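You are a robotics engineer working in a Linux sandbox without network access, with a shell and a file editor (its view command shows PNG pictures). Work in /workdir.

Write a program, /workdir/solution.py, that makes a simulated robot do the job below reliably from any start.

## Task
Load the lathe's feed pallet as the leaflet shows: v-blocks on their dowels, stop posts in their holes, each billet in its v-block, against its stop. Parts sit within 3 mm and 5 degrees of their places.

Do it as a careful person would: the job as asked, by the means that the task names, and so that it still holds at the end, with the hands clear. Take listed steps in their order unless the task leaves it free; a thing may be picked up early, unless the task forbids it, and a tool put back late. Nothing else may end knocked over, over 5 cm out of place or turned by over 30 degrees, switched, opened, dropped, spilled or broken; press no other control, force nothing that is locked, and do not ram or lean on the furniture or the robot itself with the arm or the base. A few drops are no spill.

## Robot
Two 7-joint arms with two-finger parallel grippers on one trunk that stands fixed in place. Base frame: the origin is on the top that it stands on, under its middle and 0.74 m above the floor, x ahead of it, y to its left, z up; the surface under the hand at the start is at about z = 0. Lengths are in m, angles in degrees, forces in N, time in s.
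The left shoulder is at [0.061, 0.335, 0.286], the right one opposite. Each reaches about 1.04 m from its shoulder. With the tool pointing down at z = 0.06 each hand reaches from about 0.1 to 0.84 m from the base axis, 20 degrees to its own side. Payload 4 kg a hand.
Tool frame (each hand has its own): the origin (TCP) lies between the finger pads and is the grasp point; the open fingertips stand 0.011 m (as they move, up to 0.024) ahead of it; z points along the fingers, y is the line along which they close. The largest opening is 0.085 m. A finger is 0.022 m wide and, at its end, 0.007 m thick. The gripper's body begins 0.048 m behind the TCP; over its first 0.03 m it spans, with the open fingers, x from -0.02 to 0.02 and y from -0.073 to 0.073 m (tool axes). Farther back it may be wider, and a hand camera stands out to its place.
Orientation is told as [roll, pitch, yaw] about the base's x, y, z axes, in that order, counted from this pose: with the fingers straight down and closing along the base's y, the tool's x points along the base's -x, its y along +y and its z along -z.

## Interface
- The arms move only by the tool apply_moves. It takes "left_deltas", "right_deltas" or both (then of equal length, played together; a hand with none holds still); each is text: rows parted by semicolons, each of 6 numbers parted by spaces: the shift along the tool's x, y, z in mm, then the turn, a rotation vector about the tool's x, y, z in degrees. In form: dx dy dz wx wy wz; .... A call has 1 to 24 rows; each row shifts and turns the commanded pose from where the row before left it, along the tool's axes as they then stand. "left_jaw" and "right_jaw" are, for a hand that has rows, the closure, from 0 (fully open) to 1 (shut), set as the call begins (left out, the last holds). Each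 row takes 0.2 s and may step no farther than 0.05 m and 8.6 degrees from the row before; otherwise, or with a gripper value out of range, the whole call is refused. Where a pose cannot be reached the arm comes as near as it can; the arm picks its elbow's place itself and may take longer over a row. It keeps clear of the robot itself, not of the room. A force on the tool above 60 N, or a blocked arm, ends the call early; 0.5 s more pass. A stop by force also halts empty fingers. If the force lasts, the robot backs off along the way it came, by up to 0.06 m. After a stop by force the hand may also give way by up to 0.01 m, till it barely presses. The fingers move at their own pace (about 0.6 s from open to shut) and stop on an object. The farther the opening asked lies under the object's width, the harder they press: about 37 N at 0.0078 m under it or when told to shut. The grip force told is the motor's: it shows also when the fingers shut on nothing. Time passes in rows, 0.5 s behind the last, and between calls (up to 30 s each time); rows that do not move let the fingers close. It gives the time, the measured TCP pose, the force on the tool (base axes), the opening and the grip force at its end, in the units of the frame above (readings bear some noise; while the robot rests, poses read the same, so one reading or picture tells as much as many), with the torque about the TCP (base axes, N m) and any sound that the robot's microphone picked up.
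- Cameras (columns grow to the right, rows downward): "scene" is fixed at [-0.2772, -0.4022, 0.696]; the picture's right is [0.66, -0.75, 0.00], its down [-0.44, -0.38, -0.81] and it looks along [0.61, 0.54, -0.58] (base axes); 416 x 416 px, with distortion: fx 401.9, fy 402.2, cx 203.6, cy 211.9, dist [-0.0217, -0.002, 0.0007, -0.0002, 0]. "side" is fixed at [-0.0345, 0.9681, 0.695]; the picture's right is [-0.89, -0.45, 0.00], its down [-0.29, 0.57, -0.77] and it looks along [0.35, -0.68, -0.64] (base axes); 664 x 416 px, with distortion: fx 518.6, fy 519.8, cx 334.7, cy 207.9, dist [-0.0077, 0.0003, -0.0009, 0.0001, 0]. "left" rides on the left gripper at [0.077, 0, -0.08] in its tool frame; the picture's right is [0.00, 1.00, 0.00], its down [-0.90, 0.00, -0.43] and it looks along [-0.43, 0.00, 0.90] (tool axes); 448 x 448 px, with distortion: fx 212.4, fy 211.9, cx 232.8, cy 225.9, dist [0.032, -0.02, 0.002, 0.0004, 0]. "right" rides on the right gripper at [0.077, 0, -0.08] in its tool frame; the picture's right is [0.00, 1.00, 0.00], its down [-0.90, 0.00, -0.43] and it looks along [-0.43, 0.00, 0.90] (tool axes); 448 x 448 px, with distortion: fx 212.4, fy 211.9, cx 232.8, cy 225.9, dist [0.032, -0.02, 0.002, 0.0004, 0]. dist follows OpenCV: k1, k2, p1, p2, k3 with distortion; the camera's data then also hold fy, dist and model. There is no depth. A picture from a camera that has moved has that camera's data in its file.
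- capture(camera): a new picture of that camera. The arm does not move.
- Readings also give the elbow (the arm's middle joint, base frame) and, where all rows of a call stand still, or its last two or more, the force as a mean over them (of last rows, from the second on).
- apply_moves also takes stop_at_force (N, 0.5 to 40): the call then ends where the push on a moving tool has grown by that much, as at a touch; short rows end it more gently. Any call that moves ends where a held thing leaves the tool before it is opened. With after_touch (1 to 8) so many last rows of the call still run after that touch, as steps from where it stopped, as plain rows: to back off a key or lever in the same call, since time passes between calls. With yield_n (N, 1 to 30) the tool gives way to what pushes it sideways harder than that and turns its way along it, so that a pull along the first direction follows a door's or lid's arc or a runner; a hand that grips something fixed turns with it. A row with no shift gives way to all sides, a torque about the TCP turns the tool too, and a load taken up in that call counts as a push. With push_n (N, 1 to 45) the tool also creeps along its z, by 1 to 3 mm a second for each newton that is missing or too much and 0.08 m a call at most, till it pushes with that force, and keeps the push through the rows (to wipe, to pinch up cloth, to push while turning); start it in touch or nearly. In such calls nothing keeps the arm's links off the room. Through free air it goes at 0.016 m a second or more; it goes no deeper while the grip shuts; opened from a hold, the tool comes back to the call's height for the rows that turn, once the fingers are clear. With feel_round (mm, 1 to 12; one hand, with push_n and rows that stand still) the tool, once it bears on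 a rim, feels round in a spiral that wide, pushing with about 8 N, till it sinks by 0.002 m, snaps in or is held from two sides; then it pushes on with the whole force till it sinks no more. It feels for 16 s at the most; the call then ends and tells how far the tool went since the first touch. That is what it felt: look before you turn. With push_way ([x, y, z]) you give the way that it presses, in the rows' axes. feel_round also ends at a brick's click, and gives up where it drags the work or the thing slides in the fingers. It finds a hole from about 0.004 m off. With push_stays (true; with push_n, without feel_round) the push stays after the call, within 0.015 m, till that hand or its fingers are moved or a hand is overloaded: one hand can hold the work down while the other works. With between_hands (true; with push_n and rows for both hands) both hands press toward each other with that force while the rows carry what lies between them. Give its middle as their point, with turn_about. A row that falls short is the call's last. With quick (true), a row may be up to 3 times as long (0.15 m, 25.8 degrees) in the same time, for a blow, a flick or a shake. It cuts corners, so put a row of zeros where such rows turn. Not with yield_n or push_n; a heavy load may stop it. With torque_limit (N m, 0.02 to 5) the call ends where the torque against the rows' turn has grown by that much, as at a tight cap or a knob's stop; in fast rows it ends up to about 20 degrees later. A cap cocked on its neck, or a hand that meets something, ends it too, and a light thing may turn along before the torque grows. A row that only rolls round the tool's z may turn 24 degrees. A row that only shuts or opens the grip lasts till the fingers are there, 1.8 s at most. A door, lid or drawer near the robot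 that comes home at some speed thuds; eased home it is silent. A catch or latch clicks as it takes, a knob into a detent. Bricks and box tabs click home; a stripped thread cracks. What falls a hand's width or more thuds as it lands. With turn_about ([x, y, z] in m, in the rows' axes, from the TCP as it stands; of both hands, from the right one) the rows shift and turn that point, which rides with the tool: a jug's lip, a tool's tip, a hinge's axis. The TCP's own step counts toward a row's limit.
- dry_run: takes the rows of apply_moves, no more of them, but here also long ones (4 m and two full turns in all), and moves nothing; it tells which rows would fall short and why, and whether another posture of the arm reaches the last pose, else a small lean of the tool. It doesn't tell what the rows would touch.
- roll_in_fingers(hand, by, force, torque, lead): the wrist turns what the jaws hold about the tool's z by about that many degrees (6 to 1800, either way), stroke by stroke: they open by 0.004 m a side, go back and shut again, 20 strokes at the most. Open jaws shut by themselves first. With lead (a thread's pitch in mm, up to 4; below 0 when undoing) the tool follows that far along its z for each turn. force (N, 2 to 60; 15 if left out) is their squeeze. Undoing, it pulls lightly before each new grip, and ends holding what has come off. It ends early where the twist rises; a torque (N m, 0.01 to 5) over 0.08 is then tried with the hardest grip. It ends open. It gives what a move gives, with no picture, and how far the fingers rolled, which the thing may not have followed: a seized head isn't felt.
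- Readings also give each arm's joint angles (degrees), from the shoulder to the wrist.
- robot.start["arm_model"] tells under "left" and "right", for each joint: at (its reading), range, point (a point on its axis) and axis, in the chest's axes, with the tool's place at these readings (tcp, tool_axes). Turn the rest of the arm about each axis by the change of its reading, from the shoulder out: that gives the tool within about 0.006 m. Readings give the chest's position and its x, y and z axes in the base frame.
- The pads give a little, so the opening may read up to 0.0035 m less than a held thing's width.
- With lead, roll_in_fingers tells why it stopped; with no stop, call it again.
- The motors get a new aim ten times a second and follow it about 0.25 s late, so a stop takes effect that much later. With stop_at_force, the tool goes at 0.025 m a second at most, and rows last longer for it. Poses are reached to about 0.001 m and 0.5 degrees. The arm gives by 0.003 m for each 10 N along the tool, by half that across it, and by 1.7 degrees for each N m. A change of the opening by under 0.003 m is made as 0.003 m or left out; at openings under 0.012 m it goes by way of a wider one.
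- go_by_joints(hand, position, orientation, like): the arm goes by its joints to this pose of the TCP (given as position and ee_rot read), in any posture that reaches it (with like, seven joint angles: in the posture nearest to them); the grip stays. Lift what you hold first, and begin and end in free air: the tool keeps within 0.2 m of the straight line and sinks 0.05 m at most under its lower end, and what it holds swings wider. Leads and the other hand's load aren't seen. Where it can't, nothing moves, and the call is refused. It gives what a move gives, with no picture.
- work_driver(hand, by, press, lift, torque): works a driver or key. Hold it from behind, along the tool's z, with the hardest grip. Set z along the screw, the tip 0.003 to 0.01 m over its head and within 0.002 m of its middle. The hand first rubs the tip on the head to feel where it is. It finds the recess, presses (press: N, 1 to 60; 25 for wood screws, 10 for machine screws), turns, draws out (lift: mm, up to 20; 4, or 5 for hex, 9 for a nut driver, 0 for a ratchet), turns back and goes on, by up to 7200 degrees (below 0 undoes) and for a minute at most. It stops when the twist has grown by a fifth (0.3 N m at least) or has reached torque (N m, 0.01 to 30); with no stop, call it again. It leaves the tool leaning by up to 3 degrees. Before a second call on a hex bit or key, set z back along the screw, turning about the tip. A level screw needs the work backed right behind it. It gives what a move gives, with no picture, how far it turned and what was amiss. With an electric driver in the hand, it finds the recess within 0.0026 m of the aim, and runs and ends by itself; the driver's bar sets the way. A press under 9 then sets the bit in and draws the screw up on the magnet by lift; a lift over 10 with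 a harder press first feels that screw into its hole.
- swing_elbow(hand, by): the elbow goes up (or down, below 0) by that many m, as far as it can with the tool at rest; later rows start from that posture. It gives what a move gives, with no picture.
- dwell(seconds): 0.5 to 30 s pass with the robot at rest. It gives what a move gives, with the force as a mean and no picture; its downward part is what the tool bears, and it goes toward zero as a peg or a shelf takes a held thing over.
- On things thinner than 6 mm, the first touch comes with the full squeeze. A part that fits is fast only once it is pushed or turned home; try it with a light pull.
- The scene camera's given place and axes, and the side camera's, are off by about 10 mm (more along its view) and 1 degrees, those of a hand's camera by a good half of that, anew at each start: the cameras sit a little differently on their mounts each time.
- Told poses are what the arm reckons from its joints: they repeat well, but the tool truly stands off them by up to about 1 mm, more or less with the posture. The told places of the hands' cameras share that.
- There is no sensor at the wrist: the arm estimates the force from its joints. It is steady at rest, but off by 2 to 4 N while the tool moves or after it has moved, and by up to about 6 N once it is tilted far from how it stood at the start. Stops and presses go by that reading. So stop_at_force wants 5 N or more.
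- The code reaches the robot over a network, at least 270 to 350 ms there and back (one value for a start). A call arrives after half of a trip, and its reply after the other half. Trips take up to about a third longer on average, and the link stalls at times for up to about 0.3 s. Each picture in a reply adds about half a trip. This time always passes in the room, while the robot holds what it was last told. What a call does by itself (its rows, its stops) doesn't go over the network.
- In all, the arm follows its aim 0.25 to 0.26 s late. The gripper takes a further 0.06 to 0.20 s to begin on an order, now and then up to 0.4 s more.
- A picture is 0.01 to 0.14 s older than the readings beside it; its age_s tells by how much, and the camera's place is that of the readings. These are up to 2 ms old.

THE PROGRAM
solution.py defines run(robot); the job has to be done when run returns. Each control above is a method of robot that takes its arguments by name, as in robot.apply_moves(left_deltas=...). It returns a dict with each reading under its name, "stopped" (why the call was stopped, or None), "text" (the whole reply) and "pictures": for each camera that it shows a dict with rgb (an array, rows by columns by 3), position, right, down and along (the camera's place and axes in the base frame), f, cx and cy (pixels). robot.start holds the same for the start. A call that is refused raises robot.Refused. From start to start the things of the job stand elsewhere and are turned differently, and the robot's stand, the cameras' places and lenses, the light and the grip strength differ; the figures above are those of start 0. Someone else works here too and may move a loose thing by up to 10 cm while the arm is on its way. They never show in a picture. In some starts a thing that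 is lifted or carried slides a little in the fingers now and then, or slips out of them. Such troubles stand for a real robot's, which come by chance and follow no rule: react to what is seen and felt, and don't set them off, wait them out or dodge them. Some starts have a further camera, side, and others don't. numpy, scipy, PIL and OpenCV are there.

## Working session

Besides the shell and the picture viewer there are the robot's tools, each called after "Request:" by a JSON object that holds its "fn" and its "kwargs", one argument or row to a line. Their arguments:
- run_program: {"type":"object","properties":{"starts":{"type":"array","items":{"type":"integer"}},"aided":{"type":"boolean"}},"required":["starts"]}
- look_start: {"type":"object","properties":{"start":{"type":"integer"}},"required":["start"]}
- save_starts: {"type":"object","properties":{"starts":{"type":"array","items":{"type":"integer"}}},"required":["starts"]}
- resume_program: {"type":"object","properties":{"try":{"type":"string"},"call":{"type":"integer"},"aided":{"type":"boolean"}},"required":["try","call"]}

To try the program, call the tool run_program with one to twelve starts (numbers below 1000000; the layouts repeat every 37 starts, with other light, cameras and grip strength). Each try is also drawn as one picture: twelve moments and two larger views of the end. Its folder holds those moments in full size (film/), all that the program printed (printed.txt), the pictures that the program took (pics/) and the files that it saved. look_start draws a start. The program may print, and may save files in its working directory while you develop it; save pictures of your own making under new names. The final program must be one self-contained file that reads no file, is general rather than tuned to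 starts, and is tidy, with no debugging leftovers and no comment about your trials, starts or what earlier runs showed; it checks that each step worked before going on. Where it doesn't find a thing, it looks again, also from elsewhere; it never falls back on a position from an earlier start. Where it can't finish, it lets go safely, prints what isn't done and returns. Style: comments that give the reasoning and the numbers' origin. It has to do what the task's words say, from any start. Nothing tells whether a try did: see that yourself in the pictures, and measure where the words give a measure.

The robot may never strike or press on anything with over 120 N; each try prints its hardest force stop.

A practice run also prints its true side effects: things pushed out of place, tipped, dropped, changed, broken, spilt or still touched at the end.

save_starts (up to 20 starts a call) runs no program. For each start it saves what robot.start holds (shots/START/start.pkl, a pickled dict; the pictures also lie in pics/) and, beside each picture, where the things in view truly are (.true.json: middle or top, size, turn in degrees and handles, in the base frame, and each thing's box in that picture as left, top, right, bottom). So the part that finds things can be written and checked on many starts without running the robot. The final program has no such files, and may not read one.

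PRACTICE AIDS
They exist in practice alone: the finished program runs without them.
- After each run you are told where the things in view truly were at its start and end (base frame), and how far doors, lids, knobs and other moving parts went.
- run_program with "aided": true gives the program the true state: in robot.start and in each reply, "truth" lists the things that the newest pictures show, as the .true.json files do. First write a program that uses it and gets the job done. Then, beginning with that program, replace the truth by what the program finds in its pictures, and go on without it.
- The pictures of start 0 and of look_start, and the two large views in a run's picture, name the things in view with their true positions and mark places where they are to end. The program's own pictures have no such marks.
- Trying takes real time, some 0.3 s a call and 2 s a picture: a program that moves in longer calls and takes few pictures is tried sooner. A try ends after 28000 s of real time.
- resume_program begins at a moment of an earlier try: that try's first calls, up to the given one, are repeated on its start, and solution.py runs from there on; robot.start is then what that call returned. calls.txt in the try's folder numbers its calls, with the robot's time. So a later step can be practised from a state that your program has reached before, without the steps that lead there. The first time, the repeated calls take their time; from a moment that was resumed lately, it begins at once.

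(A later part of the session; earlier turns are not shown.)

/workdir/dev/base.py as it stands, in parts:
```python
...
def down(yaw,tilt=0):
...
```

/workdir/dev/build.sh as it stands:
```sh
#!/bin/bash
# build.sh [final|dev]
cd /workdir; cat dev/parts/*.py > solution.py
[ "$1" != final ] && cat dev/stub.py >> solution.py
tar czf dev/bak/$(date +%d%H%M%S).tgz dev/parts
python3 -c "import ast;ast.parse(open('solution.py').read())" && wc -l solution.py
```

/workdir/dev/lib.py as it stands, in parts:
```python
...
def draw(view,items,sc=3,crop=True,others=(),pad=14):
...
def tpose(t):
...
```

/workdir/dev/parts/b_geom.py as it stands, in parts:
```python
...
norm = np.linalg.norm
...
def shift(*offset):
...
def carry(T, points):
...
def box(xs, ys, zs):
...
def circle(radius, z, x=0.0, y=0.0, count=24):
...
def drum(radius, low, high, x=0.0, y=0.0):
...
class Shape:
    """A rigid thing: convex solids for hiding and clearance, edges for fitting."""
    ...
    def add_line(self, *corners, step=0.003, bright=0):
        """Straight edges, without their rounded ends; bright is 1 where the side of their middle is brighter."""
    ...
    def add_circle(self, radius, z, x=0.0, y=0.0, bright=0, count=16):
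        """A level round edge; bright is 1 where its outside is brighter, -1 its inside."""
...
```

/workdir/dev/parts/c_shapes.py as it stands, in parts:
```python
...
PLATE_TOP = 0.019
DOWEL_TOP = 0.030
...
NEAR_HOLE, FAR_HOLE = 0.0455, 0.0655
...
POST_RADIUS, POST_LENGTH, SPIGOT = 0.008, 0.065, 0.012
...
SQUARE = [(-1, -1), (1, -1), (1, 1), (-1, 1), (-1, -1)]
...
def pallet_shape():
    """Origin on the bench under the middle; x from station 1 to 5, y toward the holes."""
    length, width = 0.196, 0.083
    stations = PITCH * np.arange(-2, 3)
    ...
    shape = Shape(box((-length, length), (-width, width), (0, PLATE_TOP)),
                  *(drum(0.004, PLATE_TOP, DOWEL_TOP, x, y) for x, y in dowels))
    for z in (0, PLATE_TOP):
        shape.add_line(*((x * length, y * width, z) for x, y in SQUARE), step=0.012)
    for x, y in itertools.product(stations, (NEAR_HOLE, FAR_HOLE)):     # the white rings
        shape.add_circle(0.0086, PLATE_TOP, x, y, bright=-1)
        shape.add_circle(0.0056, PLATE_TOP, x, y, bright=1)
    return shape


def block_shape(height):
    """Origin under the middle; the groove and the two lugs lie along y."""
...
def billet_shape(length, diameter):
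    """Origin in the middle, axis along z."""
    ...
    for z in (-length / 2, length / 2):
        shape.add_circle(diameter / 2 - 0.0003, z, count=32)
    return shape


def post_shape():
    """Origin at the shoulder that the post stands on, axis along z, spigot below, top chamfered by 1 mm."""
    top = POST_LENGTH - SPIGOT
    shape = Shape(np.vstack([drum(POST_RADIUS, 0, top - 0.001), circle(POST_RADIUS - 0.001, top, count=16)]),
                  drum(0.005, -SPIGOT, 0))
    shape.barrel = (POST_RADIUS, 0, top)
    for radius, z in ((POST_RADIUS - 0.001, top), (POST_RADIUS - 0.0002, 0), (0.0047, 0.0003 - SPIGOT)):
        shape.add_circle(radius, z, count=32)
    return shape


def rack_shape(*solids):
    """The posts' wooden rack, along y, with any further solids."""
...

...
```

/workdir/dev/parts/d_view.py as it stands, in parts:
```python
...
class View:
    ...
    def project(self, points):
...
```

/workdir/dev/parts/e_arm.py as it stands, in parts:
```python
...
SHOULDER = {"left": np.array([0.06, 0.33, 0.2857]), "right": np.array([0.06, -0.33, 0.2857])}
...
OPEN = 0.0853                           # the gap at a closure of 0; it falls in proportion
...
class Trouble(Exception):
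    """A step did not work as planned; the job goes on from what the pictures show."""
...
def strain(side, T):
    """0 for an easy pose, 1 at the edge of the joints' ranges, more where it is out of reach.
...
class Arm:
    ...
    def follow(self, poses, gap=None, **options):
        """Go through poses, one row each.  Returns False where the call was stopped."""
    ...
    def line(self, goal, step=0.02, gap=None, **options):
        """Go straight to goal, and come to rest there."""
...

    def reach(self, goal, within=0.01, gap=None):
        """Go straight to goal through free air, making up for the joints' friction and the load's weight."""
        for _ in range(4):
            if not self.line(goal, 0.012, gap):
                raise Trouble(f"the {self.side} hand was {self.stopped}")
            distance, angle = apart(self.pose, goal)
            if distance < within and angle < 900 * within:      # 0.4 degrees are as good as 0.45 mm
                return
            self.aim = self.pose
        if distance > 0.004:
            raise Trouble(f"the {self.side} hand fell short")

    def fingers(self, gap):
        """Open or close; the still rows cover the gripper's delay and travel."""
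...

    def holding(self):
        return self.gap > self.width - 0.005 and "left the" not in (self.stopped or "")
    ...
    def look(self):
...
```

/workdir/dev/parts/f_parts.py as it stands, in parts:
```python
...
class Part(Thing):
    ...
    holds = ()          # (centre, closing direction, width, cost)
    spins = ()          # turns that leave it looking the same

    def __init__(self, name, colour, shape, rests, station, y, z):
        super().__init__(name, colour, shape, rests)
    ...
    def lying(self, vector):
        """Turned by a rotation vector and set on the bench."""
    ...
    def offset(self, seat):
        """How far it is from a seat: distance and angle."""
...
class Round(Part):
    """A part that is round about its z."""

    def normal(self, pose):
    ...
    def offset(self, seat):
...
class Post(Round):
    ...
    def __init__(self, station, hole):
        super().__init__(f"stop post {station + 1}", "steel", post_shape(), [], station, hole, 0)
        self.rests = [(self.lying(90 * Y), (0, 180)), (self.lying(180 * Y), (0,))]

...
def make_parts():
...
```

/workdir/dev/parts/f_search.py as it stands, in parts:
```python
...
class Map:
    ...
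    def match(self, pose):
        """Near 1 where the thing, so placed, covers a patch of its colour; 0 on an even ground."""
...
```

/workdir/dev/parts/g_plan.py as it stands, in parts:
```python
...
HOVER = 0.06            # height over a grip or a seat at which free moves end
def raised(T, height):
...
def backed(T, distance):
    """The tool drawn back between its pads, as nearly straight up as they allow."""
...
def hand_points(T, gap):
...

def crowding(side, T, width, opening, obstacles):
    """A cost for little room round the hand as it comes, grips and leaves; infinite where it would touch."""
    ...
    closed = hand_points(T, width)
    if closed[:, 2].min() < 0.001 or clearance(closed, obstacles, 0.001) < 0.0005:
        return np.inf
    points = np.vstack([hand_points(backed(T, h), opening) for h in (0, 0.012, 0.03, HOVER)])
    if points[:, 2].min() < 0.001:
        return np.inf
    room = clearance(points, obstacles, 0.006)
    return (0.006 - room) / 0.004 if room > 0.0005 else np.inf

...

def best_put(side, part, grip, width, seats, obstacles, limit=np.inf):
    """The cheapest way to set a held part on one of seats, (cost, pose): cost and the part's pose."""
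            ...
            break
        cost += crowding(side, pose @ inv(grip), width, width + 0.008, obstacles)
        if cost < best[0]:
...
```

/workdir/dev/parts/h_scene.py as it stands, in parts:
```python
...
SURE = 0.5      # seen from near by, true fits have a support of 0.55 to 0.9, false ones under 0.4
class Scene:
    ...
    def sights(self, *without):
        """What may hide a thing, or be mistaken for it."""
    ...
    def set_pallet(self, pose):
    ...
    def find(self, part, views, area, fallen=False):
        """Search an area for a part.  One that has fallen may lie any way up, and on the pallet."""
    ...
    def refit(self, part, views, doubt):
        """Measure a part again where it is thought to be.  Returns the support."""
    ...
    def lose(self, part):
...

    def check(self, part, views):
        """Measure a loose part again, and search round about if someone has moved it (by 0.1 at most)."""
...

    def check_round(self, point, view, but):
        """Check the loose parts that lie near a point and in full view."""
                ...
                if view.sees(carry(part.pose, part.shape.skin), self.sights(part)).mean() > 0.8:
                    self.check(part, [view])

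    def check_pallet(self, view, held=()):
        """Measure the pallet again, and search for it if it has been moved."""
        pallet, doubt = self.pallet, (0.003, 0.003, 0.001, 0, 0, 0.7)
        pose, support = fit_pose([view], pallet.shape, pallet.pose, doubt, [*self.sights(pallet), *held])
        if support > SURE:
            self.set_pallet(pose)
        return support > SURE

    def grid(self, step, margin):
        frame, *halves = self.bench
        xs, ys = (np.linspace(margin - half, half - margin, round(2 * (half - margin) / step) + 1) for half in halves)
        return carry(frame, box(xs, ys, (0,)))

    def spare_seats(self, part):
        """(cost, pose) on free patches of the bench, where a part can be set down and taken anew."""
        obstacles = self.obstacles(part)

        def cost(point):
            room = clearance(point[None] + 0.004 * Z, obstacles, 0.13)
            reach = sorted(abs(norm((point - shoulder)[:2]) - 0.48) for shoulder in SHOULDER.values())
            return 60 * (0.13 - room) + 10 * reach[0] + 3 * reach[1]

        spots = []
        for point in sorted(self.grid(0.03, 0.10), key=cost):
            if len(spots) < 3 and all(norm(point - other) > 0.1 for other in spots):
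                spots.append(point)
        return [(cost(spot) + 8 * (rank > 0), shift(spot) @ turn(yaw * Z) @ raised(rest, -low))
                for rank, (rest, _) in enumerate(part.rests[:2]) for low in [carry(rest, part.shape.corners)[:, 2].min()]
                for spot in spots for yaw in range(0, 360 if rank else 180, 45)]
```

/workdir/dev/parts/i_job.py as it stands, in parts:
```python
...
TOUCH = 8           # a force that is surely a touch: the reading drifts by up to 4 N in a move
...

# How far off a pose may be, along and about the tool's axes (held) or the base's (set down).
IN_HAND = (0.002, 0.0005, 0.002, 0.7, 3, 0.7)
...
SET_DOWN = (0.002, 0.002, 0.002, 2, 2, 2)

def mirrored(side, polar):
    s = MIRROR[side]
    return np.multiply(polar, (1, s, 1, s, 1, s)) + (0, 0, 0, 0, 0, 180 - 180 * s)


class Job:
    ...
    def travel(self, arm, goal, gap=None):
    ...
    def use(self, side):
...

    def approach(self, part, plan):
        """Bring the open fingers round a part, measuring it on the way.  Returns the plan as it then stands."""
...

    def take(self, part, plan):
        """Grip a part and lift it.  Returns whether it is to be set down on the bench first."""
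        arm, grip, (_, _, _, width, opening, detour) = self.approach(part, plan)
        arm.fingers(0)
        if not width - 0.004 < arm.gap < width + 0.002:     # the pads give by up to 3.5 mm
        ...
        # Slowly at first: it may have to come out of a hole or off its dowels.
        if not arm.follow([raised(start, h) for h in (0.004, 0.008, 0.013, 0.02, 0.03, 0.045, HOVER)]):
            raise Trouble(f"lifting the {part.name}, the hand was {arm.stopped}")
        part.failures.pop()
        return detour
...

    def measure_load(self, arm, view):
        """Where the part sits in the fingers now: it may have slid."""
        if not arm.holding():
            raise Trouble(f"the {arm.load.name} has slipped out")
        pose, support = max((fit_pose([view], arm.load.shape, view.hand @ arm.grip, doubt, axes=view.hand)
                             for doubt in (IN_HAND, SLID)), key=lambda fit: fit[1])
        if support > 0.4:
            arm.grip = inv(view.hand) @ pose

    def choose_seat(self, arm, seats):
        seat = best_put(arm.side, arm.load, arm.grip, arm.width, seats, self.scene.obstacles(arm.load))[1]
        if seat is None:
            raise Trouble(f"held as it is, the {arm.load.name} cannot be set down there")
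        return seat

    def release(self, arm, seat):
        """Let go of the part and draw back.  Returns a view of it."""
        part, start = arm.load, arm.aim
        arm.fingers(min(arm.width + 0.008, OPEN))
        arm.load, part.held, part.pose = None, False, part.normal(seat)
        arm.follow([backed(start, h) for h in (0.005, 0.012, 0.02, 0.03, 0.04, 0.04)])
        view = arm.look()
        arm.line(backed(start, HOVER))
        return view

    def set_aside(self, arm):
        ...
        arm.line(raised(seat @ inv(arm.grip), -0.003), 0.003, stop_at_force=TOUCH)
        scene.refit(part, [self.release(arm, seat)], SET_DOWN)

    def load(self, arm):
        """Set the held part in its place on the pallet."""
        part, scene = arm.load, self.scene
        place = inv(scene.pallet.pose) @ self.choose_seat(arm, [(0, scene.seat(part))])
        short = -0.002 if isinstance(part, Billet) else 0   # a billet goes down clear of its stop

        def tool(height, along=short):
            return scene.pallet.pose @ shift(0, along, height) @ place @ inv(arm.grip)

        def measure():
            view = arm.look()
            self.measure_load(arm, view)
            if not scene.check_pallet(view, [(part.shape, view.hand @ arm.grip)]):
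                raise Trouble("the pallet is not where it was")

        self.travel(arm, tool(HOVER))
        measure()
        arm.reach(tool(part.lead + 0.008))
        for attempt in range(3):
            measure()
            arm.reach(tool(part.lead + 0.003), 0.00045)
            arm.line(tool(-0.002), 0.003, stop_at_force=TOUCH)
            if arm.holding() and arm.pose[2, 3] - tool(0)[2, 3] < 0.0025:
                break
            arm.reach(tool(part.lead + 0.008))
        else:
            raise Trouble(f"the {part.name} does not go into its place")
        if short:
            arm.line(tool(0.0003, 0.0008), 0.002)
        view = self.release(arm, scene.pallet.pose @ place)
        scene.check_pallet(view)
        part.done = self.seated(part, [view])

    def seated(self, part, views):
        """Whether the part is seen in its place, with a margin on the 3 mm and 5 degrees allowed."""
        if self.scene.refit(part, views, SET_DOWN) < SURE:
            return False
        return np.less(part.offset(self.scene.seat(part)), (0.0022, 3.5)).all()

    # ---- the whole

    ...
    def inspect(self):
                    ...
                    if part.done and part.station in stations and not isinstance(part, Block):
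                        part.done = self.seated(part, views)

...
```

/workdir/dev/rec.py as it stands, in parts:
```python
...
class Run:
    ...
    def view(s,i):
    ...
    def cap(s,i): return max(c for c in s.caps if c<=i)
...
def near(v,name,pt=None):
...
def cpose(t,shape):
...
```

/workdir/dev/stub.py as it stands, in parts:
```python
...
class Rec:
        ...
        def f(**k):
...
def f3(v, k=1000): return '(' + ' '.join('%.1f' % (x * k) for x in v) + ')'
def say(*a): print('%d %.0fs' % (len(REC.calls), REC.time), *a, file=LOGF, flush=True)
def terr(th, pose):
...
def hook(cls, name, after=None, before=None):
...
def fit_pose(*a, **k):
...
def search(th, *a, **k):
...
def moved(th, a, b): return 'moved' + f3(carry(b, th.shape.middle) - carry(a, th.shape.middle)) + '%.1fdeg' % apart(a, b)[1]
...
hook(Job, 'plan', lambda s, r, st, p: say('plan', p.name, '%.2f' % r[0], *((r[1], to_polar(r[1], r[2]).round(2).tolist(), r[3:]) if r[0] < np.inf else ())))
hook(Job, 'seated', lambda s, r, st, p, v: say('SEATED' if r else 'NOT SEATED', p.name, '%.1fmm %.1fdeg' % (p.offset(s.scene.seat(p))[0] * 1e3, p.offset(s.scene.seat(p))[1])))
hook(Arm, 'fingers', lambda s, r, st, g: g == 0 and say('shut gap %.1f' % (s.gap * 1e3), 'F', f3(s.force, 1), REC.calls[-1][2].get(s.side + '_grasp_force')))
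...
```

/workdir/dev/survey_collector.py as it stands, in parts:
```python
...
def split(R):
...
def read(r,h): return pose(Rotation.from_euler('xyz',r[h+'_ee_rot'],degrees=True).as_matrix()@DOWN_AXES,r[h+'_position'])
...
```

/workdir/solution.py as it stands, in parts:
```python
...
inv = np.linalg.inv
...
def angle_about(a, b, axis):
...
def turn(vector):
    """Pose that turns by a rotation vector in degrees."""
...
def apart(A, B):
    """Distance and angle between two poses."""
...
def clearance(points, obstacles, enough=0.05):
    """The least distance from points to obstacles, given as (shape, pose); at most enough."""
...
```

View /workdir/dev/a.png

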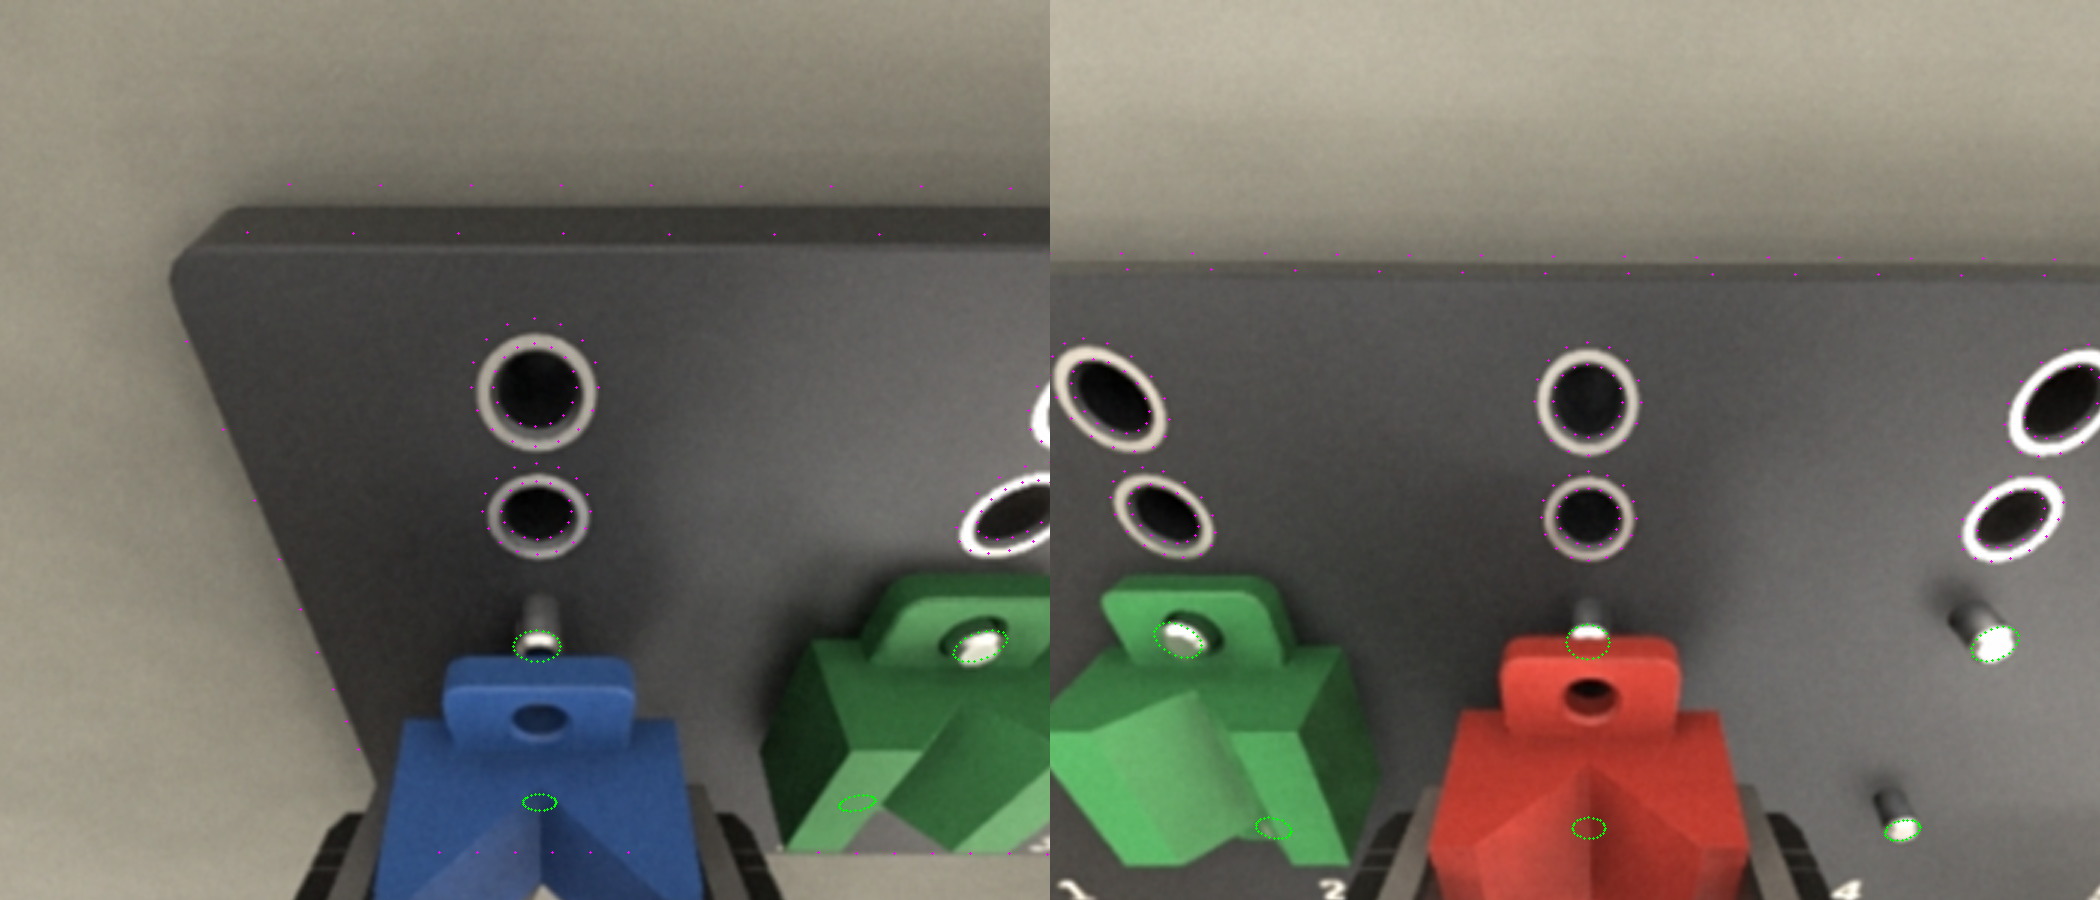

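```bash
cd /workdir && cat > dev/t_model.py <<'EOF'
exec(open('/workdir/dev/rec.py').read())
import re
def pal(p):
    sh=Shape(box((-p['L'],p['L']),(-p['Wn'],p['Wp']),(0,PLATE_TOP)))
    for z,d in ((p['z0'],0),(PLATE_TOP+p['dz'],0)):
        sh.add_line(*((x*p['L'],p['Wp'] if y>0 else -p['Wn'],z) for x,y in SQUARE),step=.012)
    for x,y in itertools.product(p['pitch']*np.arange(-2,3),(p['near'],FAR_HOLE)):
        sh.add_circle(p['ro'],PLATE_TOP,x,y,bright=-1); sh.add_circle(p['ri'],PLATE_TOP,x,y,bright=1)
    return sh
def post(p):
    top=POST_LENGTH-SPIGOT
    sh=Shape(np.vstack([drum(POST_RADIUS,0,top-p['ch']),circle(p['rt'],top,count=16)]),drum(p['rs'],-SPIGOT,0)); sh.barrel=(POST_RADIUS,0,top-p['ch'])
    for r,z in ((p['rt'],top),(POST_RADIUS-.0001,top-p['ch']),(POST_RADIUS-.0002,p['z0']),(p['rs']-.0002,p['zs']-SPIGOT)): sh.add_circle(r,z,count=32)
    return sh
items=[]; which=sys.argv[1]
for run in ('010_start0','010_start1','010_start2','010_start3'):
    R=Run(run)
    if which=='pallet':
        idx=[int(l.split()[0]) for l in R.log if re.match(r'\d+ \d+s pallet',l)][:30:3]+R.caps[8:16:3]
        for i in idx:
            v=R.view(R.cap(i)); others=[(block_shape(.033),tpose(t)) if 'block' in t['name'] else (post_shape(),cpose(t,post_shape())) for t in v.truth if 'block' in t['name'] or 'post' in t['name']]
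            P=tpose([t for t in v.truth if 'pallet' in t['name']][0]); items.append([[v],P,others,(.001,.001,.0005,0,0,.5),None])
    else:
        for l in R.log:
            if re.match(r'\d+ \d+s (inhand|refit) stop post',l):
                v=R.view(R.cap(int(l.split()[0]))); t=near(v,'post')
                if t['tilt']>1 or norm(t['centre']-v.hand[:3,3])>.08: continue
                T=cpose(t,post_shape()); o=[(rack_shape(),shift(*T[:2,3],0)),(Shape(box((-.2,.2),(-.2,.2),(0,.0185))),shift(*T[:2,3],0))][1:] if T[2,3]<.025 else []
                items.append([[v],T,o,(.0006,.0006,.0006,.5,.5,0),None])
fn,p,step={'pallet':(pal,dict(L=.196,Wp=.083,Wn=.083,z0=0.,dz=0.,near=NEAR_HOLE,ro=.0086,ri=.0056,pitch=.076),.0004),'post':(post,dict(ch=.0014,rt=.0069,rs=.005,z0=0.,zs=.0003),.0003)}[which]
print(len(items))
def score(p,keep=False):
    sh=fn(p); r=[]
    for it in items:
        T,s=fit_pose(it[0],sh,it[1],it[3],it[2],search=keep); r.append(s)
        if keep and which=='pallet': it[1]=T
    return np.mean(r)
print(score(p,True))
for it in range(5):
    if which=='pallet': score(p,True)
    for k in p:
        d=step*(.25 if k=='pitch' else 1)*(1 if it<3 else .5); f=[score({**p,k:p[k]+e*d}) for e in(-1,0,1)]; c=f[0]-2*f[1]+f[2]
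        p[k]+=d*(np.clip((f[0]-f[2])/(2*c),-2,2) if c<0 else np.sign(f[2]-f[0])*2)
    print('%.3f'%score(p),{k:round(float(v)*1e3,2) for k,v in p.items()},flush=True)
EOF
export OMP_NUM_THREADS=1 OPENBLAS_NUM_THREADS=1; (timeout 560 python3 dev/t_model.py pallet > /tmp/o1 2>&1 & timeout 560 python3 dev/t_model.py post > /tmp/o2 2>&1; wait); cat /tmp/o1 /tmp/o2
```

```text
49
0.8135912242742573
0.829 {'L': 195.78, 'Wp': 82.67, 'Wn': 82.68, 'z0': 0.8, 'dz': -0.16, 'near': 45.56, 'ro': 7.8, 'ri': 5.8, 'pitch': 76.09}
0.870 {'L': 195.74, 'Wp': 82.43, 'Wn': 82.73, 'z0': 1.6, 'dz': -0.27, 'near': 45.5, 'ro': 8.37, 'ri': 5.81, 'pitch': 76.06}
0.883 {'L': 195.81, 'Wp': 82.62, 'Wn': 82.8, 'z0': 1.74, 'dz': -0.23, 'near': 45.5, 'ro': 8.2, 'ri': 5.81, 'pitch': 76.08}
0.883 {'L': 195.82, 'Wp': 82.62, 'Wn': 82.79, 'z0': 1.74, 'dz': -0.28, 'near': 45.51, 'ro': 8.19, 'ri': 5.83, 'pitch': 76.06}
0.883 {'L': 195.8, 'Wp': 82.62, 'Wn': 82.79, 'z0': 1.75, 'dz': -0.3, 'near': 45.51, 'ro': 8.19, 'ri': 5.82, 'pitch': 76.05}
63
0.7701297269481372
0.750 {'ch': 1.38, 'rt': 6.92, 'rs': 4.89, 'z0': 0.34, 'zs': 0.48}
0.751 {'ch': 1.42, 'rt': 6.93, 'rs': 4.9, 'z0': 0.5, 'zs': 0.51}
0.750 {'ch': 1.41, 'rt': 6.93, 'rs': 4.92, 'z0': 0.5, 'zs': 0.68}
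0.751 {'ch': 1.29, 'rt': 6.91, 'rs': 4.94, 'z0': 0.76, 'zs': 0.59}
0.751 {'ch': 1.35, 'rt': 6.92, 'rs': 4.94, 'z0': 0.69, 'zs': 0.67}
```

```bash
cd /workdir && python3 - <<'EOF'
p='/workdir/dev/parts/c_shapes.py'; s=open(p).read()
s=s.replace("length, width = 0.196, 0.083","length, width = 0.1958, 0.0827").replace("""    for z in (0, PLATE_TOP):
        shape.add_line(*((x * length""","""    for z in (0.0017, PLATE_TOP - 0.0003):
        shape.add_line(*((x * length""").replace("add_circle(0.0086,","add_circle(0.0082,").replace("add_circle(0.0056,","add_circle(0.0058,").replace("drum(0.004, PLATE_TOP, DOWEL_TOP","drum(0.0033, PLATE_TOP, DOWEL_TOP")
old=s[s.index("def post_shape"):s.index("def rack_shape")]
new='''def post_shape():
    """Origin at the shoulder that the post stands on, axis along z, spigot below, top chamfered."""
    top = POST_LENGTH - SPIGOT
    face, rim = (0.0069, top), (POST_RADIUS - 0.0001, top - 0.0014)
    shape = Shape(np.vstack([drum(POST_RADIUS, 0, rim[1]), circle(*face, count=16)]), drum(0.005, -SPIGOT, 0))
    shape.barrel = (POST_RADIUS, 0, rim[1])
    for radius, z in (face, rim, (POST_RADIUS - 0.0002, 0.0006), (0.0047, 0.0006 - SPIGOT)):
        shape.add_circle(radius, z, count=32)
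    return shape


'''
open(p,'w').write(s.replace(old,new))
EOF
cat > /tmp/v.py <<'EOF'
exec(open('/workdir/dev/rec.py').read())
import re
ims=[]; parts={p.name:p for p in make_parts()}
for run,names in (('010_start0',('brass','copper')),('010_start1',('aluminium','steel'))):
    R=Run(run)
    for n in names:
        p=parts[n+' billet']; row=[]
        L=[int(l.split()[0]) for l in R.log if re.match(r'\d+ \d+s (refit) '+n,l)]
        L=[i for i in L if norm(near(R.view(R.cap(i)),n)['centre'][:2]-R.view(R.cap(i)).hand[:2,3])<.02]
        v=R.view(R.cap(L[1])); T=tpose(near(v,n)); uv=v.project(carry(T,p.shape.corners)); c=((uv.min(0)+uv.max(0))/2).astype(int)
        sl=np.s_[(c[1]-100)*5:(c[1]+100)*5,(c[0]-48)*5:(c[0]+48)*5]; ims.append(draw(v,[(p.shape,T)],5,False)[sl])
cv2.imwrite('/workdir/dev/a.png',np.hstack(ims))
EOF
python3 /tmp/v.py
```

```text
(no output)
```

View /workdir/dev/a.png

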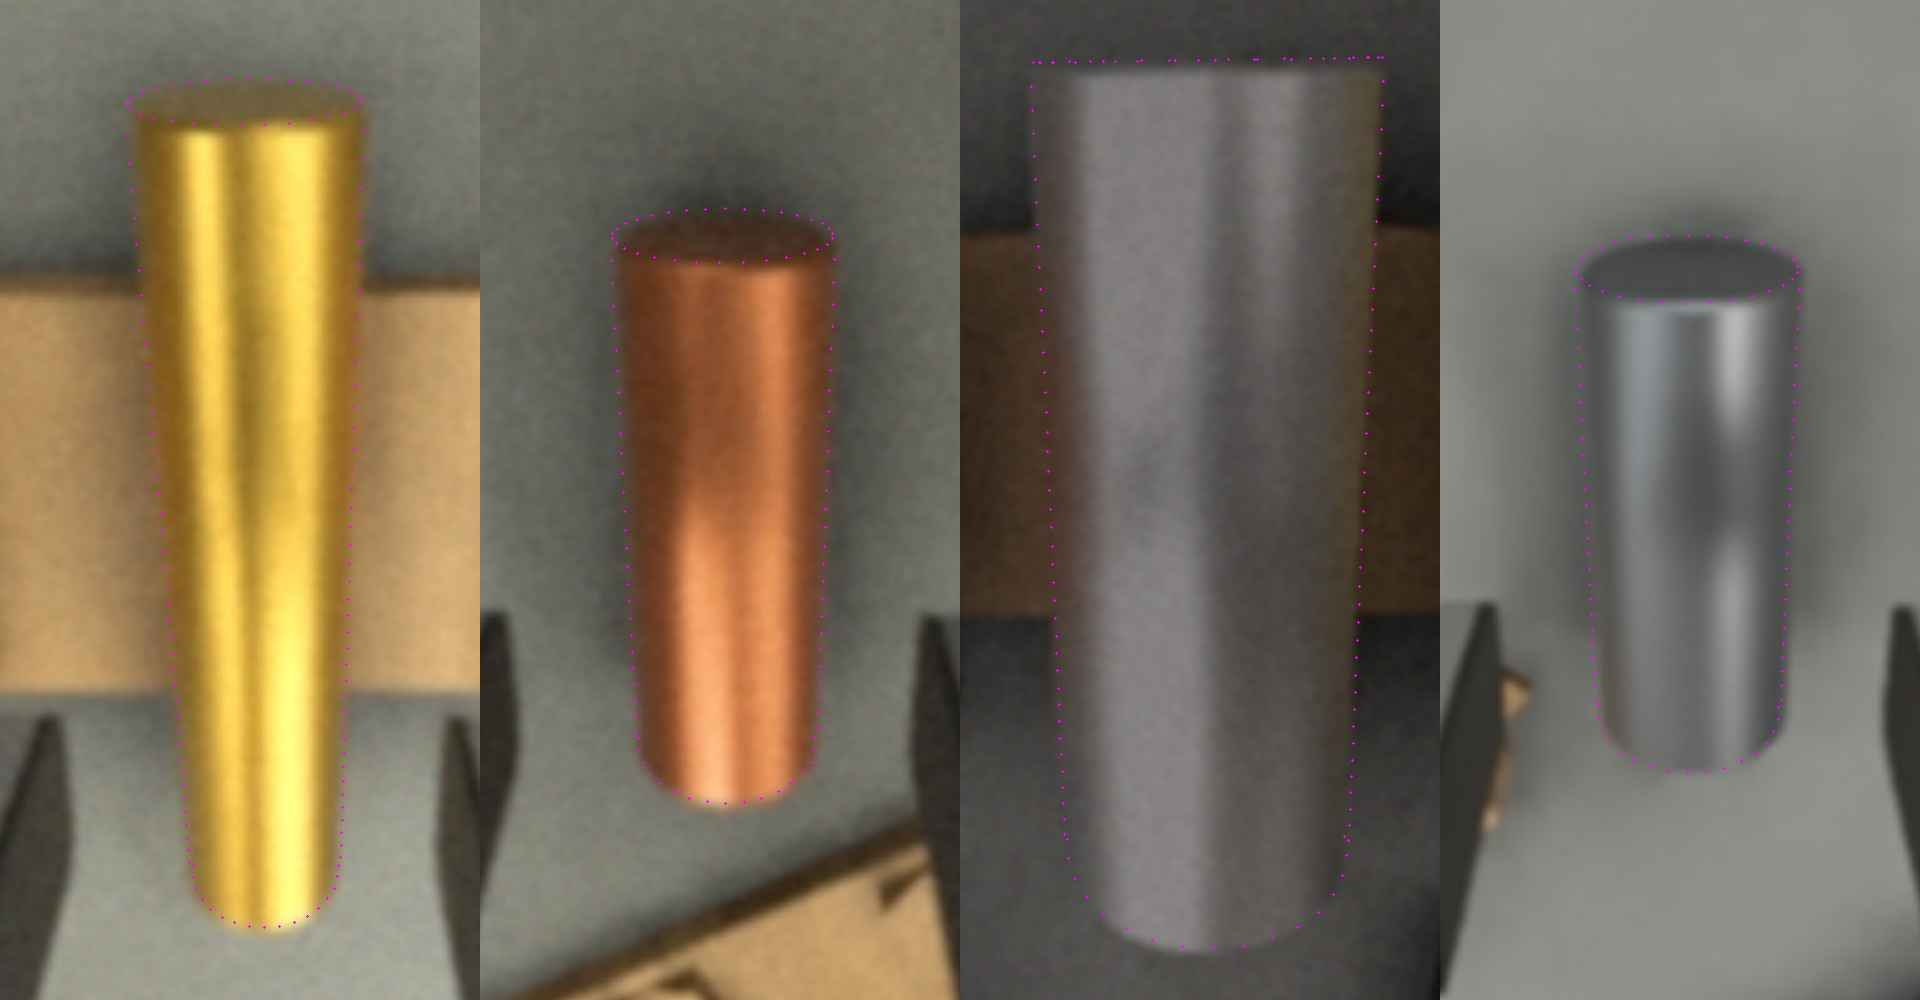

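```bash
cd /workdir && python3 - <<'EOF'
def sub(p,pairs):
    p='/workdir/dev/parts/'+p; s=open(p).read()
    for a,b in pairs:
        if isinstance(a,tuple): i=s.index(a[0]); j=s.index(a[1],i); s=s[:i]+b+s[j:]
        else:
            assert a in s,a; s=s.replace(a,b)
    open(p,'w').write(s)
sub('c_shapes.py',[("shape.add_circle(diameter / 2 - 0.0003, z, count=32)","shape.add_circle(diameter / 2 - 0.0005, z, count=32)")])
sub('f_parts.py',[
("    spins = ()          # turns that leave it looking the same\n","    spins = ()          # turns that leave it looking the same\n    ranging = 1.0       # how well one picture tells its distance, compared with its bearing\n"),
('''    """A part that is round about its z."""
''','''    """A part that is round about its z.  Shiny rims look narrower than they are, and so farther off."""

    ranging = 0.1
'''),
("self.rests = [(self.lying(90 * Y), (0, 180)), (self.lying(180 * Y), (0,))]","self.rests = [(self.lying(90 * Y), (0, 180)), (shift(SPIGOT * Z), (0,)), (self.lying(180 * Y), (0,))]"),
])
sub('g_plan.py',[
("def crowding(side, T, width, opening, obstacles):","def crowding(side, T, width, opening, obstacles, least=0.0005):"),
("if closed[:, 2].min() < 0.001 or clearance(closed, obstacles, 0.001) < 0.0005:","if closed[:, 2].min() < least or clearance(closed, obstacles, 0.003) < least:"),
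("    if points[:, 2].min() < 0.001:\n        return np.inf\n    room = clearance(points, obstacles, 0.006)\n    return (0.006 - room) / 0.004 if room > 0.0005 else np.inf",
 "    room = clearance(points, obstacles, 0.006)\n    return (0.006 - room) / 0.004 if min(room, points[:, 2].min()) > least else np.inf"),
("def best_put(side, part, grip, width, seats, obstacles, limit=np.inf):","def best_put(side, part, grip, width, seats, obstacles, limit=np.inf, least=0.0005):"),
("width, width + 0.008, obstacles)","width, width + 0.008, obstacles, least)"),
])
sub('h_scene.py',[
(("    def check(self, part, views):","    def check_round"),'''    def check(self, part, view):
        """Whether a loose part is still there.  If not, it is searched for: it may have been moved by 0.1."""
        pose, support = fit_pose([view], part.shape, part.pose, part.doubt, self.sights(part))
        if support > SURE and norm(carry(pose, part.shape.middle) - carry(part.pose, part.shape.middle)) < 0.015:
            return True
        self.lose(part)
        self.find(part, [view], (shift(*part.last_seen[:2], 0), 0.15, 0.15))
        return False

'''),
("self.check(part, [view])","self.check(part, view)"),
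(("    def check_pallet","    def grid"),'''    def check_pallet(self, view, held=()):
        """Measure the pallet again, and search for it if it has been moved.  Returns whether it was seen."""
        pallet = self.pallet
        pose, support = fit_pose([view], pallet.shape, pallet.pose, (0.003, 0.003, 0.001, 0, 0, 0.7),
                                 [*self.sights(pallet), *held])
        if support < SURE:
            pose = search(pallet, [view], (pallet.pose, 0.34, 0.24), [*self.fixtures, *held], pallet.rests,
                          (0.008, 0.008, 0.001, 0, 0, 2))[1]
        if pose is not None:
            self.set_pallet(pose)
        return pose is not None

'''),
(("    def spare_seats","\n\n\n"),'''    def spare_seats(self, part):
        """(cost, pose) on free patches of the bench, where a part can be set down and taken anew."""
        obstacles, points, spots = self.obstacles(part), self.grid(0.03, 0.10), {}
        tight = 60 * (0.12 - np.array([clearance(point[None] + 0.004 * Z, obstacles, 0.12) for point in points]))
        awkward = np.array([abs(norm((points - shoulder)[:, :2], axis=1) - 0.48) for shoulder in SHOULDER.values()])
        for costs in tight + 8 * awkward + 3 * awkward[::-1]:       # the two best patches for each arm
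            for _ in range(2):
                best = costs.argmin()
                spots[best] = costs[best]
                costs[norm(points - points[best], axis=1) < 0.1] = np.inf
        seats = []
        for rest, _ in part.rests:
            upright = rest[2, :3] @ part.place[2, :3]       # 1 as on the pallet, 0 on its side
            rest = raised(rest, -carry(rest, part.shape.corners)[:, 2].min())
            seats += [(cost + 8 * (1 - upright), shift(points[k]) @ turn(yaw * Z) @ rest)
                      for k, cost in spots.items() for yaw in range(0, 360, 45) if upright > -0.1]
        return seats'''),
])
sub('e_arm.py',[
(("        for _ in range(4):\n            if not self.line(goal, 0.012","    def fingers"),'''        for _ in range(4):
            distance, angle = apart(self.pose, goal)
            if distance < within and angle < 900 * within:      # 0.4 degrees are as good as 0.45 mm
                return
            self.aim = self.pose
            if not self.line(goal, 0.012):
                raise Trouble(f"the {self.side} hand was {self.stopped}")
        if apart(self.pose, goal)[0] > 0.004:
            raise Trouble(f"the {self.side} hand fell short")

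'''),
("def reach(self, goal, within=0.01, gap=None):","def reach(self, goal, within=0.003):"),
("    def holding(self):",'''    def feel_in(self):
        """Feel round for a hole while pressing straight down."""
        self.follow([self.aim] * 2, push_n=8, feel_round=6, push_way=(-self.pose[2, :3]).tolist())
        self.aim = self.pose

    def holding(self):'''),
])
sub('i_job.py',[
(("# How far off a pose may be, along and about the tool","\n\n\ndef mirrored"),"SET_DOWN = (0.002, 0.002, 0.002, 2, 2, 2)       # how far off a part may be after it was let go"),
(("    def approach","    def take"),'''    def peek(self, arm, T):
        """A pose over a grip and to one side, so that this view and the next give a part's height."""
        def room(U):
            return clearance(hand_points(U, OPEN), self.scene.obstacles(), 0.03) - 0.02 * strain(arm.side, U) ** 2

        best = max((backed(shift(y * T[:3, 1]) @ T, 0.09) for y in (-0.07, 0.07)), key=room)
        return best if room(best) > 0.012 else backed(T, 0.09)

    def approach(self, part, plan):
        """Bring the open fingers over a part, measuring it on the way.  Returns the plan as it then stands."""
        scene = self.scene
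        for _ in range(4):
            if plan[0] == np.inf:
                break
            _, side, T, _, opening, _ = plan
            arm, views = self.use(side), []
            part.failures.append((side, T))         # till it proves to be within reach
            for stop, gap in ((self.peek(arm, T), OPEN), (backed(T, 0.04), opening)):
                self.travel(arm, stop, gap)
                views.append(arm.look())
                scene.check_round(T[:3, 3], views[-1], part)
                if not scene.check(part, views[-1]):
                    break
            else:
                scene.refit(part, views, part.doubt)
                plan = self.plan(part)
                if plan[0] < np.inf and plan[1] == side and np.less(apart(T, plan[2]), (0.025, 20)).all():
                    part.failures.pop()
                    return plan
            part.failures.pop()
            if part.pose is None:
                raise Trouble(f"the {part.name} is not where it was")
            plan = self.plan(part)
        raise Trouble(f"there is no way to take the {part.name}")

'''),
(("        arm, grip, (_, _, _, width","        arm.fingers(0)"),'''        _, side, T, width, opening, detour = self.approach(part, plan)
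        arm, grip = self.arms[side], inv(T) @ part.pose
        part.failures.append((side, T))             # till the part is up
        self.travel(arm, backed(T, 0.028), opening)
        arm.reach(backed(T, 0.028), 0.001)
        if not arm.line(T, 0.005, stop_at_force=TOUCH) and apart(arm.pose, T)[0] > 0.003:
            raise Trouble(f"the fingers met something at the {part.name}")
'''),
("""        if not arm.follow([raised(start, h) for h in (0.004, 0.008, 0.013, 0.02, 0.03, 0.045, HOVER)]):
            raise Trouble(f"lifting the {part.name}, the hand was {arm.stopped}")
""","""        if not arm.follow([raised(start, h) for h in (0.004, 0.008, 0.013, 0.02, 0.03, 0.045, HOVER)]):
            raise Trouble(f"lifting the {part.name}, the hand was {arm.stopped}")
"""),
(("    def measure_load","    def release"),'''    def measure_load(self, arm, view):
        """Where the part sits in the fingers now: it may have slid between the pads, or turned there."""
        part = arm.load
        if not arm.holding():
            raise Trouble(f"the {part.name} has slipped out")
        ray = carry(arm.grip, part.shape.middle) - arm.camera.mount[:3, 3]
        axes = view.hand @ turn(angle_about(Z, ray, Y) * Y)
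        (pose, support), wide = (fit_pose([view], part.shape, view.hand @ arm.grip,
                                          (slide, 0.0005, slide * part.ranging, 0.7, tilt, 0.7), axes=axes)
                                 for slide, tilt in ((0.002, 2), (0.006, 10)))
        if wide[1] > support + 0.08:
            pose, support = wide
        if support > 0.4:
            arm.grip = inv(view.hand) @ pose

    def choose_seat(self, arm, seats):
        """The plan's margin may be used up by now: a fingertip that touches down first does no harm."""
        obstacles = self.scene.obstacles(arm.load)
        seat = best_put(arm.side, arm.load, arm.grip, arm.width, seats, obstacles, least=-0.002)[1]
        if seat is None:
            raise Trouble(f"held as it is, the {arm.load.name} cannot be set down there")
        return seat

'''),
(("    def load(self, arm):","    # ---- the whole"),'''    def load(self, arm):
        """Set the held part in its place on the pallet."""
        part, scene = arm.load, self.scene
        short = -0.005 if isinstance(part, Billet) else 0   # a billet goes down well clear of its stop

        def tool(height):
            return scene.pallet.pose @ shift(0, short, height) @ place @ inv(arm.grip)

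        def measure():
            view = arm.look()
            self.measure_load(arm, view)
            if not scene.check_pallet(view, [(part.shape, view.hand @ arm.grip)]):
                raise Trouble("the pallet is not where it was")

        def is_in():
            return arm.holding() and arm.pose[2, 3] - tool(0)[2, 3] < 0.004

        for _ in range(4):
            place = inv(scene.pallet.pose) @ self.choose_seat(arm, [(0, scene.seat(part))])
            self.travel(arm, tool(HOVER))
            measure()
            if not np.less(apart(arm.pose, tool(HOVER)), (0.010, 6)).all():
                continue        # the part has slid or the pallet was moved: the way down is planned anew
            arm.reach(tool(part.lead + 0.008))
            measure()
            arm.reach(tool(part.lead + 0.003), 0.0005)
            arm.line(tool(-0.005), 0.003, stop_at_force=TOUCH)
            if arm.holding() and not is_in() and not short:
                arm.feel_in()
            if is_in():
                break
            arm.line(raised(arm.pose, HOVER), 0.01)
        else:
            raise Trouble(f"the {part.name} does not go into its place")
        if short:
            self.slide_home(arm)
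        view = self.release(arm, scene.pallet.pose @ place)
        scene.check_pallet(view)
        part.done = scene.seated(part, [view])

    def slide_home(self, arm):
        """Slide a billet along its groove till it just touches the stop, which a push would tip in its hole."""
        scene, part, view = self.scene, arm.load, arm.look()
        scene.check_pallet(view, [(part.shape, view.hand @ arm.grip)])
        felt = (inv(scene.seat(part)) @ view.hand @ arm.grip)[2, 3]
        gap, support = scene.stop_gap(part, [view], -felt)
        way = (gap if support > 0.4 else -felt) + 0.0003
        goal = shift(way * scene.pallet.pose[:3, 1] + 0.0003 * Z) @ arm.pose
        arm.aim = arm.pose
        arm.line(goal, 0.002)

'''),
("part.done = self.seated(part, views)","part.done = scene.seated(part, views)"),
])
sub('h_scene.py',[("    def grid(self",'''    def stop_gap(self, billet, views, guess):
        """How far a billet in its groove is from its stop, and the support.  The groove fixes all else."""
        seat = self.seat(billet)
        pose, support = fit_pose(views, billet.shape, seat @ shift(-guess * Z), (0.0004, 0.0004, 0.003, 0.3, 0.3, 0),
                                 self.sights(billet, self.pallet), axes=seat)
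        return -(inv(seat) @ pose)[2, 3], support

    def seated(self, part, views):
        """Whether a part is seen in its place.

        A block or post that is not on its dowels or in its hole stands over 10 mm
        too high.  A billet may lie anywhere along its groove; 3 mm are allowed.
        """
        if self.refit(part, views, (0.002, 0.002, 0.002, 2, 2, 2)) < 0.45:
            return False
        distance, angle = part.offset(self.seat(part))
        near = distance < 0.006 and angle < 6
        return near and (not isinstance(part, Billet) or abs(self.stop_gap(part, views, 0)[0]) < 0.002)

    def grid(self''')])
sub('i_job.py',[("SET_DOWN = (0.002, 0.002, 0.002, 2, 2, 2)       # how far off a part may be after it was let go",""),("scene.refit(part, [self.release(arm, seat)], SET_DOWN)","self.release(arm, seat)")])
s=open('/workdir/dev/stub.py').read()
s=s.replace("hook(Job, 'seated', lambda s, r, st, p, v: say('SEATED' if r else 'NOT SEATED', p.name, '%.1fmm %.1fdeg' % (p.offset(s.scene.seat(p))[0] * 1e3, p.offset(s.scene.seat(p))[1])))",
"""hook(Scene, 'seated', lambda s, r, st, p, v: say('SEATED' if r else 'NOT SEATED', p.name, '%.1fmm %.1fdeg' % (p.offset(s.seat(p))[0] * 1e3, p.offset(s.seat(p))[1])))
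hook(Scene, 'stop_gap', lambda s, r, st, p, v, g: say('stopgap', p.name, 'guess %.1f seen %.1f sup %.2f' % (g * 1e3, r[0] * 1e3, r[1]), terr(p, LAST[-1][0])))
hook(Scene, 'check', lambda s, r, st, p, v: r or say('GONE', p.name))
hook(Arm, 'feel_in', lambda s, r, st: say('FEEL', f3(s.pose[:3, 3] - st[:3, 3]), REC.calls[-1][2]['text'][:0], s.stopped), lambda s: s.pose)
def _true(s, r, st, arm, v):
    ts = [t for t in REC.truth or [] if arm.load.name[:6] in t['name']]
    if ts:
        c = carry(v.hand @ arm.grip0, arm.load.shape.middle); t = min(ts, key=lambda t: norm(t['centre'] - c)); d = t['centre'] - c
        if norm(d) > .002: say('TRUESLIDE', arm.load.name, 'world', f3(d), 'tool', f3(d @ v.hand[:3, :3]), 'tilt', t['tilt'], 'foot/top', t['foot_top_z'])
hook(Job, 'measure_load', _true)
hook(Job, 'take', lambda s, r, st, *a: setattr(s.working, 'grip0', s.working.grip.copy()))""")
open('/workdir/dev/stub.py','w').write(s)
EOF
cat > dev/sub.py <<'EOF'
def sub(p,pairs):
    p='/workdir/dev/parts/'+p if '/' not in p else p; s=open(p).read()
    for a,b in pairs:
        if isinstance(a,tuple): i=s.index(a[0]); j=s.index(a[1],i); s=s[:i]+b+s[j:]
        else:
            assert a in s,a; s=s.replace(a,b)
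    open(p,'w').write(s)
EOF
dev/build.sh dev; python3 -m pyflakes solution.py 2>/dev/null | head; cat > /tmp/t.py <<'EOF'
exec(open('/workdir/dev/rec.py').read())
import re
# in-hand fits of posts with the new model, from the true pose
for run in ('010_start2','010_start3'):
    R=Run(run); part=[p for p in make_parts() if isinstance(p,Post)][0]
    for l in R.log:
        if re.match(r'\d+ \d+s inhand stop',l):
            v=R.view(R.cap(int(l.split()[0]))); t=near(v,'post')
            if t['tilt']>1: continue
            T=cpose(t,part.shape); grip=inv(v.hand)@T
            ray=carry(grip,part.shape.middle)-v.camera.mount[:3,3]; axes=v.hand@turn(angle_about(Z,ray,Y)*Y); o=''
            for slide,tilt,rg in ((.002,2,.1),(.006,10,.1),(.002,2,1),(.006,10,1)):
                P,s=fit_pose([v],part.shape,T,(slide,.0005,slide*rg,.7,tilt,.7),axes=axes); o+=' | %.2f tip%s %.1f'%(s,((carry(P,-SPIGOT*Z)-carry(T,-SPIGOT*Z))*1e3).round(1),np.degrees(np.arccos(P[2,2])))
            print(v.i,o)
EOF
python3 /tmp/t.py
```

```text
1720 solution.py
175  | 0.77 tip[ 0.2  0.  -0.1] 0.2 | 0.78 tip[0.2 0.1 0.1] 0.3 | 0.80 tip[0.3 0.6 0.9] 0.5 | 0.81 tip[0.4 0.8 1.4] 0.7
177  | 0.74 tip[ 0.4  0.5 -0.2] 0.6 | 0.76 tip[ 0.5  0.8 -0.1] 0.9 | 0.80 tip[0.7 1.6 1.2] 0.6 | 0.81 tip[2.5 6.3 3.8] 2.9
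163  | 0.83 tip[-0.4  0.4  0.5] 0.8 | 0.82 tip[-0.4  0.4  0.4] 0.8 | 0.82 tip[-0.4  0.6  0.2] 0.8 | 0.82 tip[-0.4  0.7  0.1] 0.9
165  | 0.86 tip[-0.5  0.5  0.3] 0.4 | 0.86 tip[-0.5  0.6  0.3] 0.4 | 0.85 tip[-0.4  0.7  0.1] 0.4 | 0.85 tip[-0.4  0.7  0.1] 0.4
185  | 0.85 tip[ 0.3 -0.   0.2] 0.5 | 0.85 tip[ 0.3 -0.   0.3] 0.5 | 0.85 tip[ 0.3 -0.   0.3] 0.5 | 0.86 tip[ 0.2 -0.   0.4] 0.5
187  | 0.82 tip[0.2 0.4 0. ] 0.3 | 0.83 tip[0.2 0.4 0.1] 0.4 | 0.82 tip[0.2 0.4 0.2] 0.4 | 0.82 tip[0.1 0.4 0.2] 0.4
193  | 0.82 tip[0.6 0.4 0.2] 0.4 | 0.82 tip[0.5 0.3 0.4] 0.5 | 0.85 tip[-0.   0.4  1.3] 0.7 | 0.85 tip[-0.3  0.4  2. ] 0.9
200  | 0.83 tip[ 0.4 -0.3  0.3] 0.2 | 0.83 tip[ 0.3 -0.3  0.4] 0.2 | 0.83 tip[ 0.1 -0.3  0.9] 0.2 | 0.83 tip[-0.  -0.3  1.1] 0.2
220  | 0.75 tip[ 0.4  0.2 -0. ] 0.4 | 0.75 tip[ 0.4  0.2 -0. ] 0.4 | 0.75 tip[0.4 0.1 0.2] 0.3 | 0.75 tip[0.5 0.1 0.3] 0.2
222  | 0.79 tip[ 0.7 -0.2 -0.4] 0.3 | 0.79 tip[ 0.8 -0.3 -0.3] 0.3 | 0.80 tip[ 1.  -0.4  0.2] 0.1 | 0.81 tip[ 1.2 -0.5  0.6] 0.1
227  | 0.77 tip[-0.3  0.4 -0.1] 1.0 | 0.77 tip[-0.3  0.4 -0. ] 1.0 | 0.77 tip[-0.3  0.4 -0.1] 1.0 | 0.77 tip[-0.2  0.3  0.2] 1.1
244  | 0.80 tip[0.2 0.3 0.1] 0.7 | 0.80 tip[0.1 0.3 0. ] 0.7 | 0.80 tip[ 0.2  0.2 -0.2] 0.7 | 0.80 tip[ 0.2  0.2 -0.4] 0.8
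270  | 0.72 tip[ 0.1  0.7 -0.1] 0.7 | 0.73 tip[ 0.1  0.7 -0.1] 0.8 | 0.73 tip[0.2 0.8 0.3] 0.7 | 0.77 tip[0.4 1.7 6.4] 2.0
```

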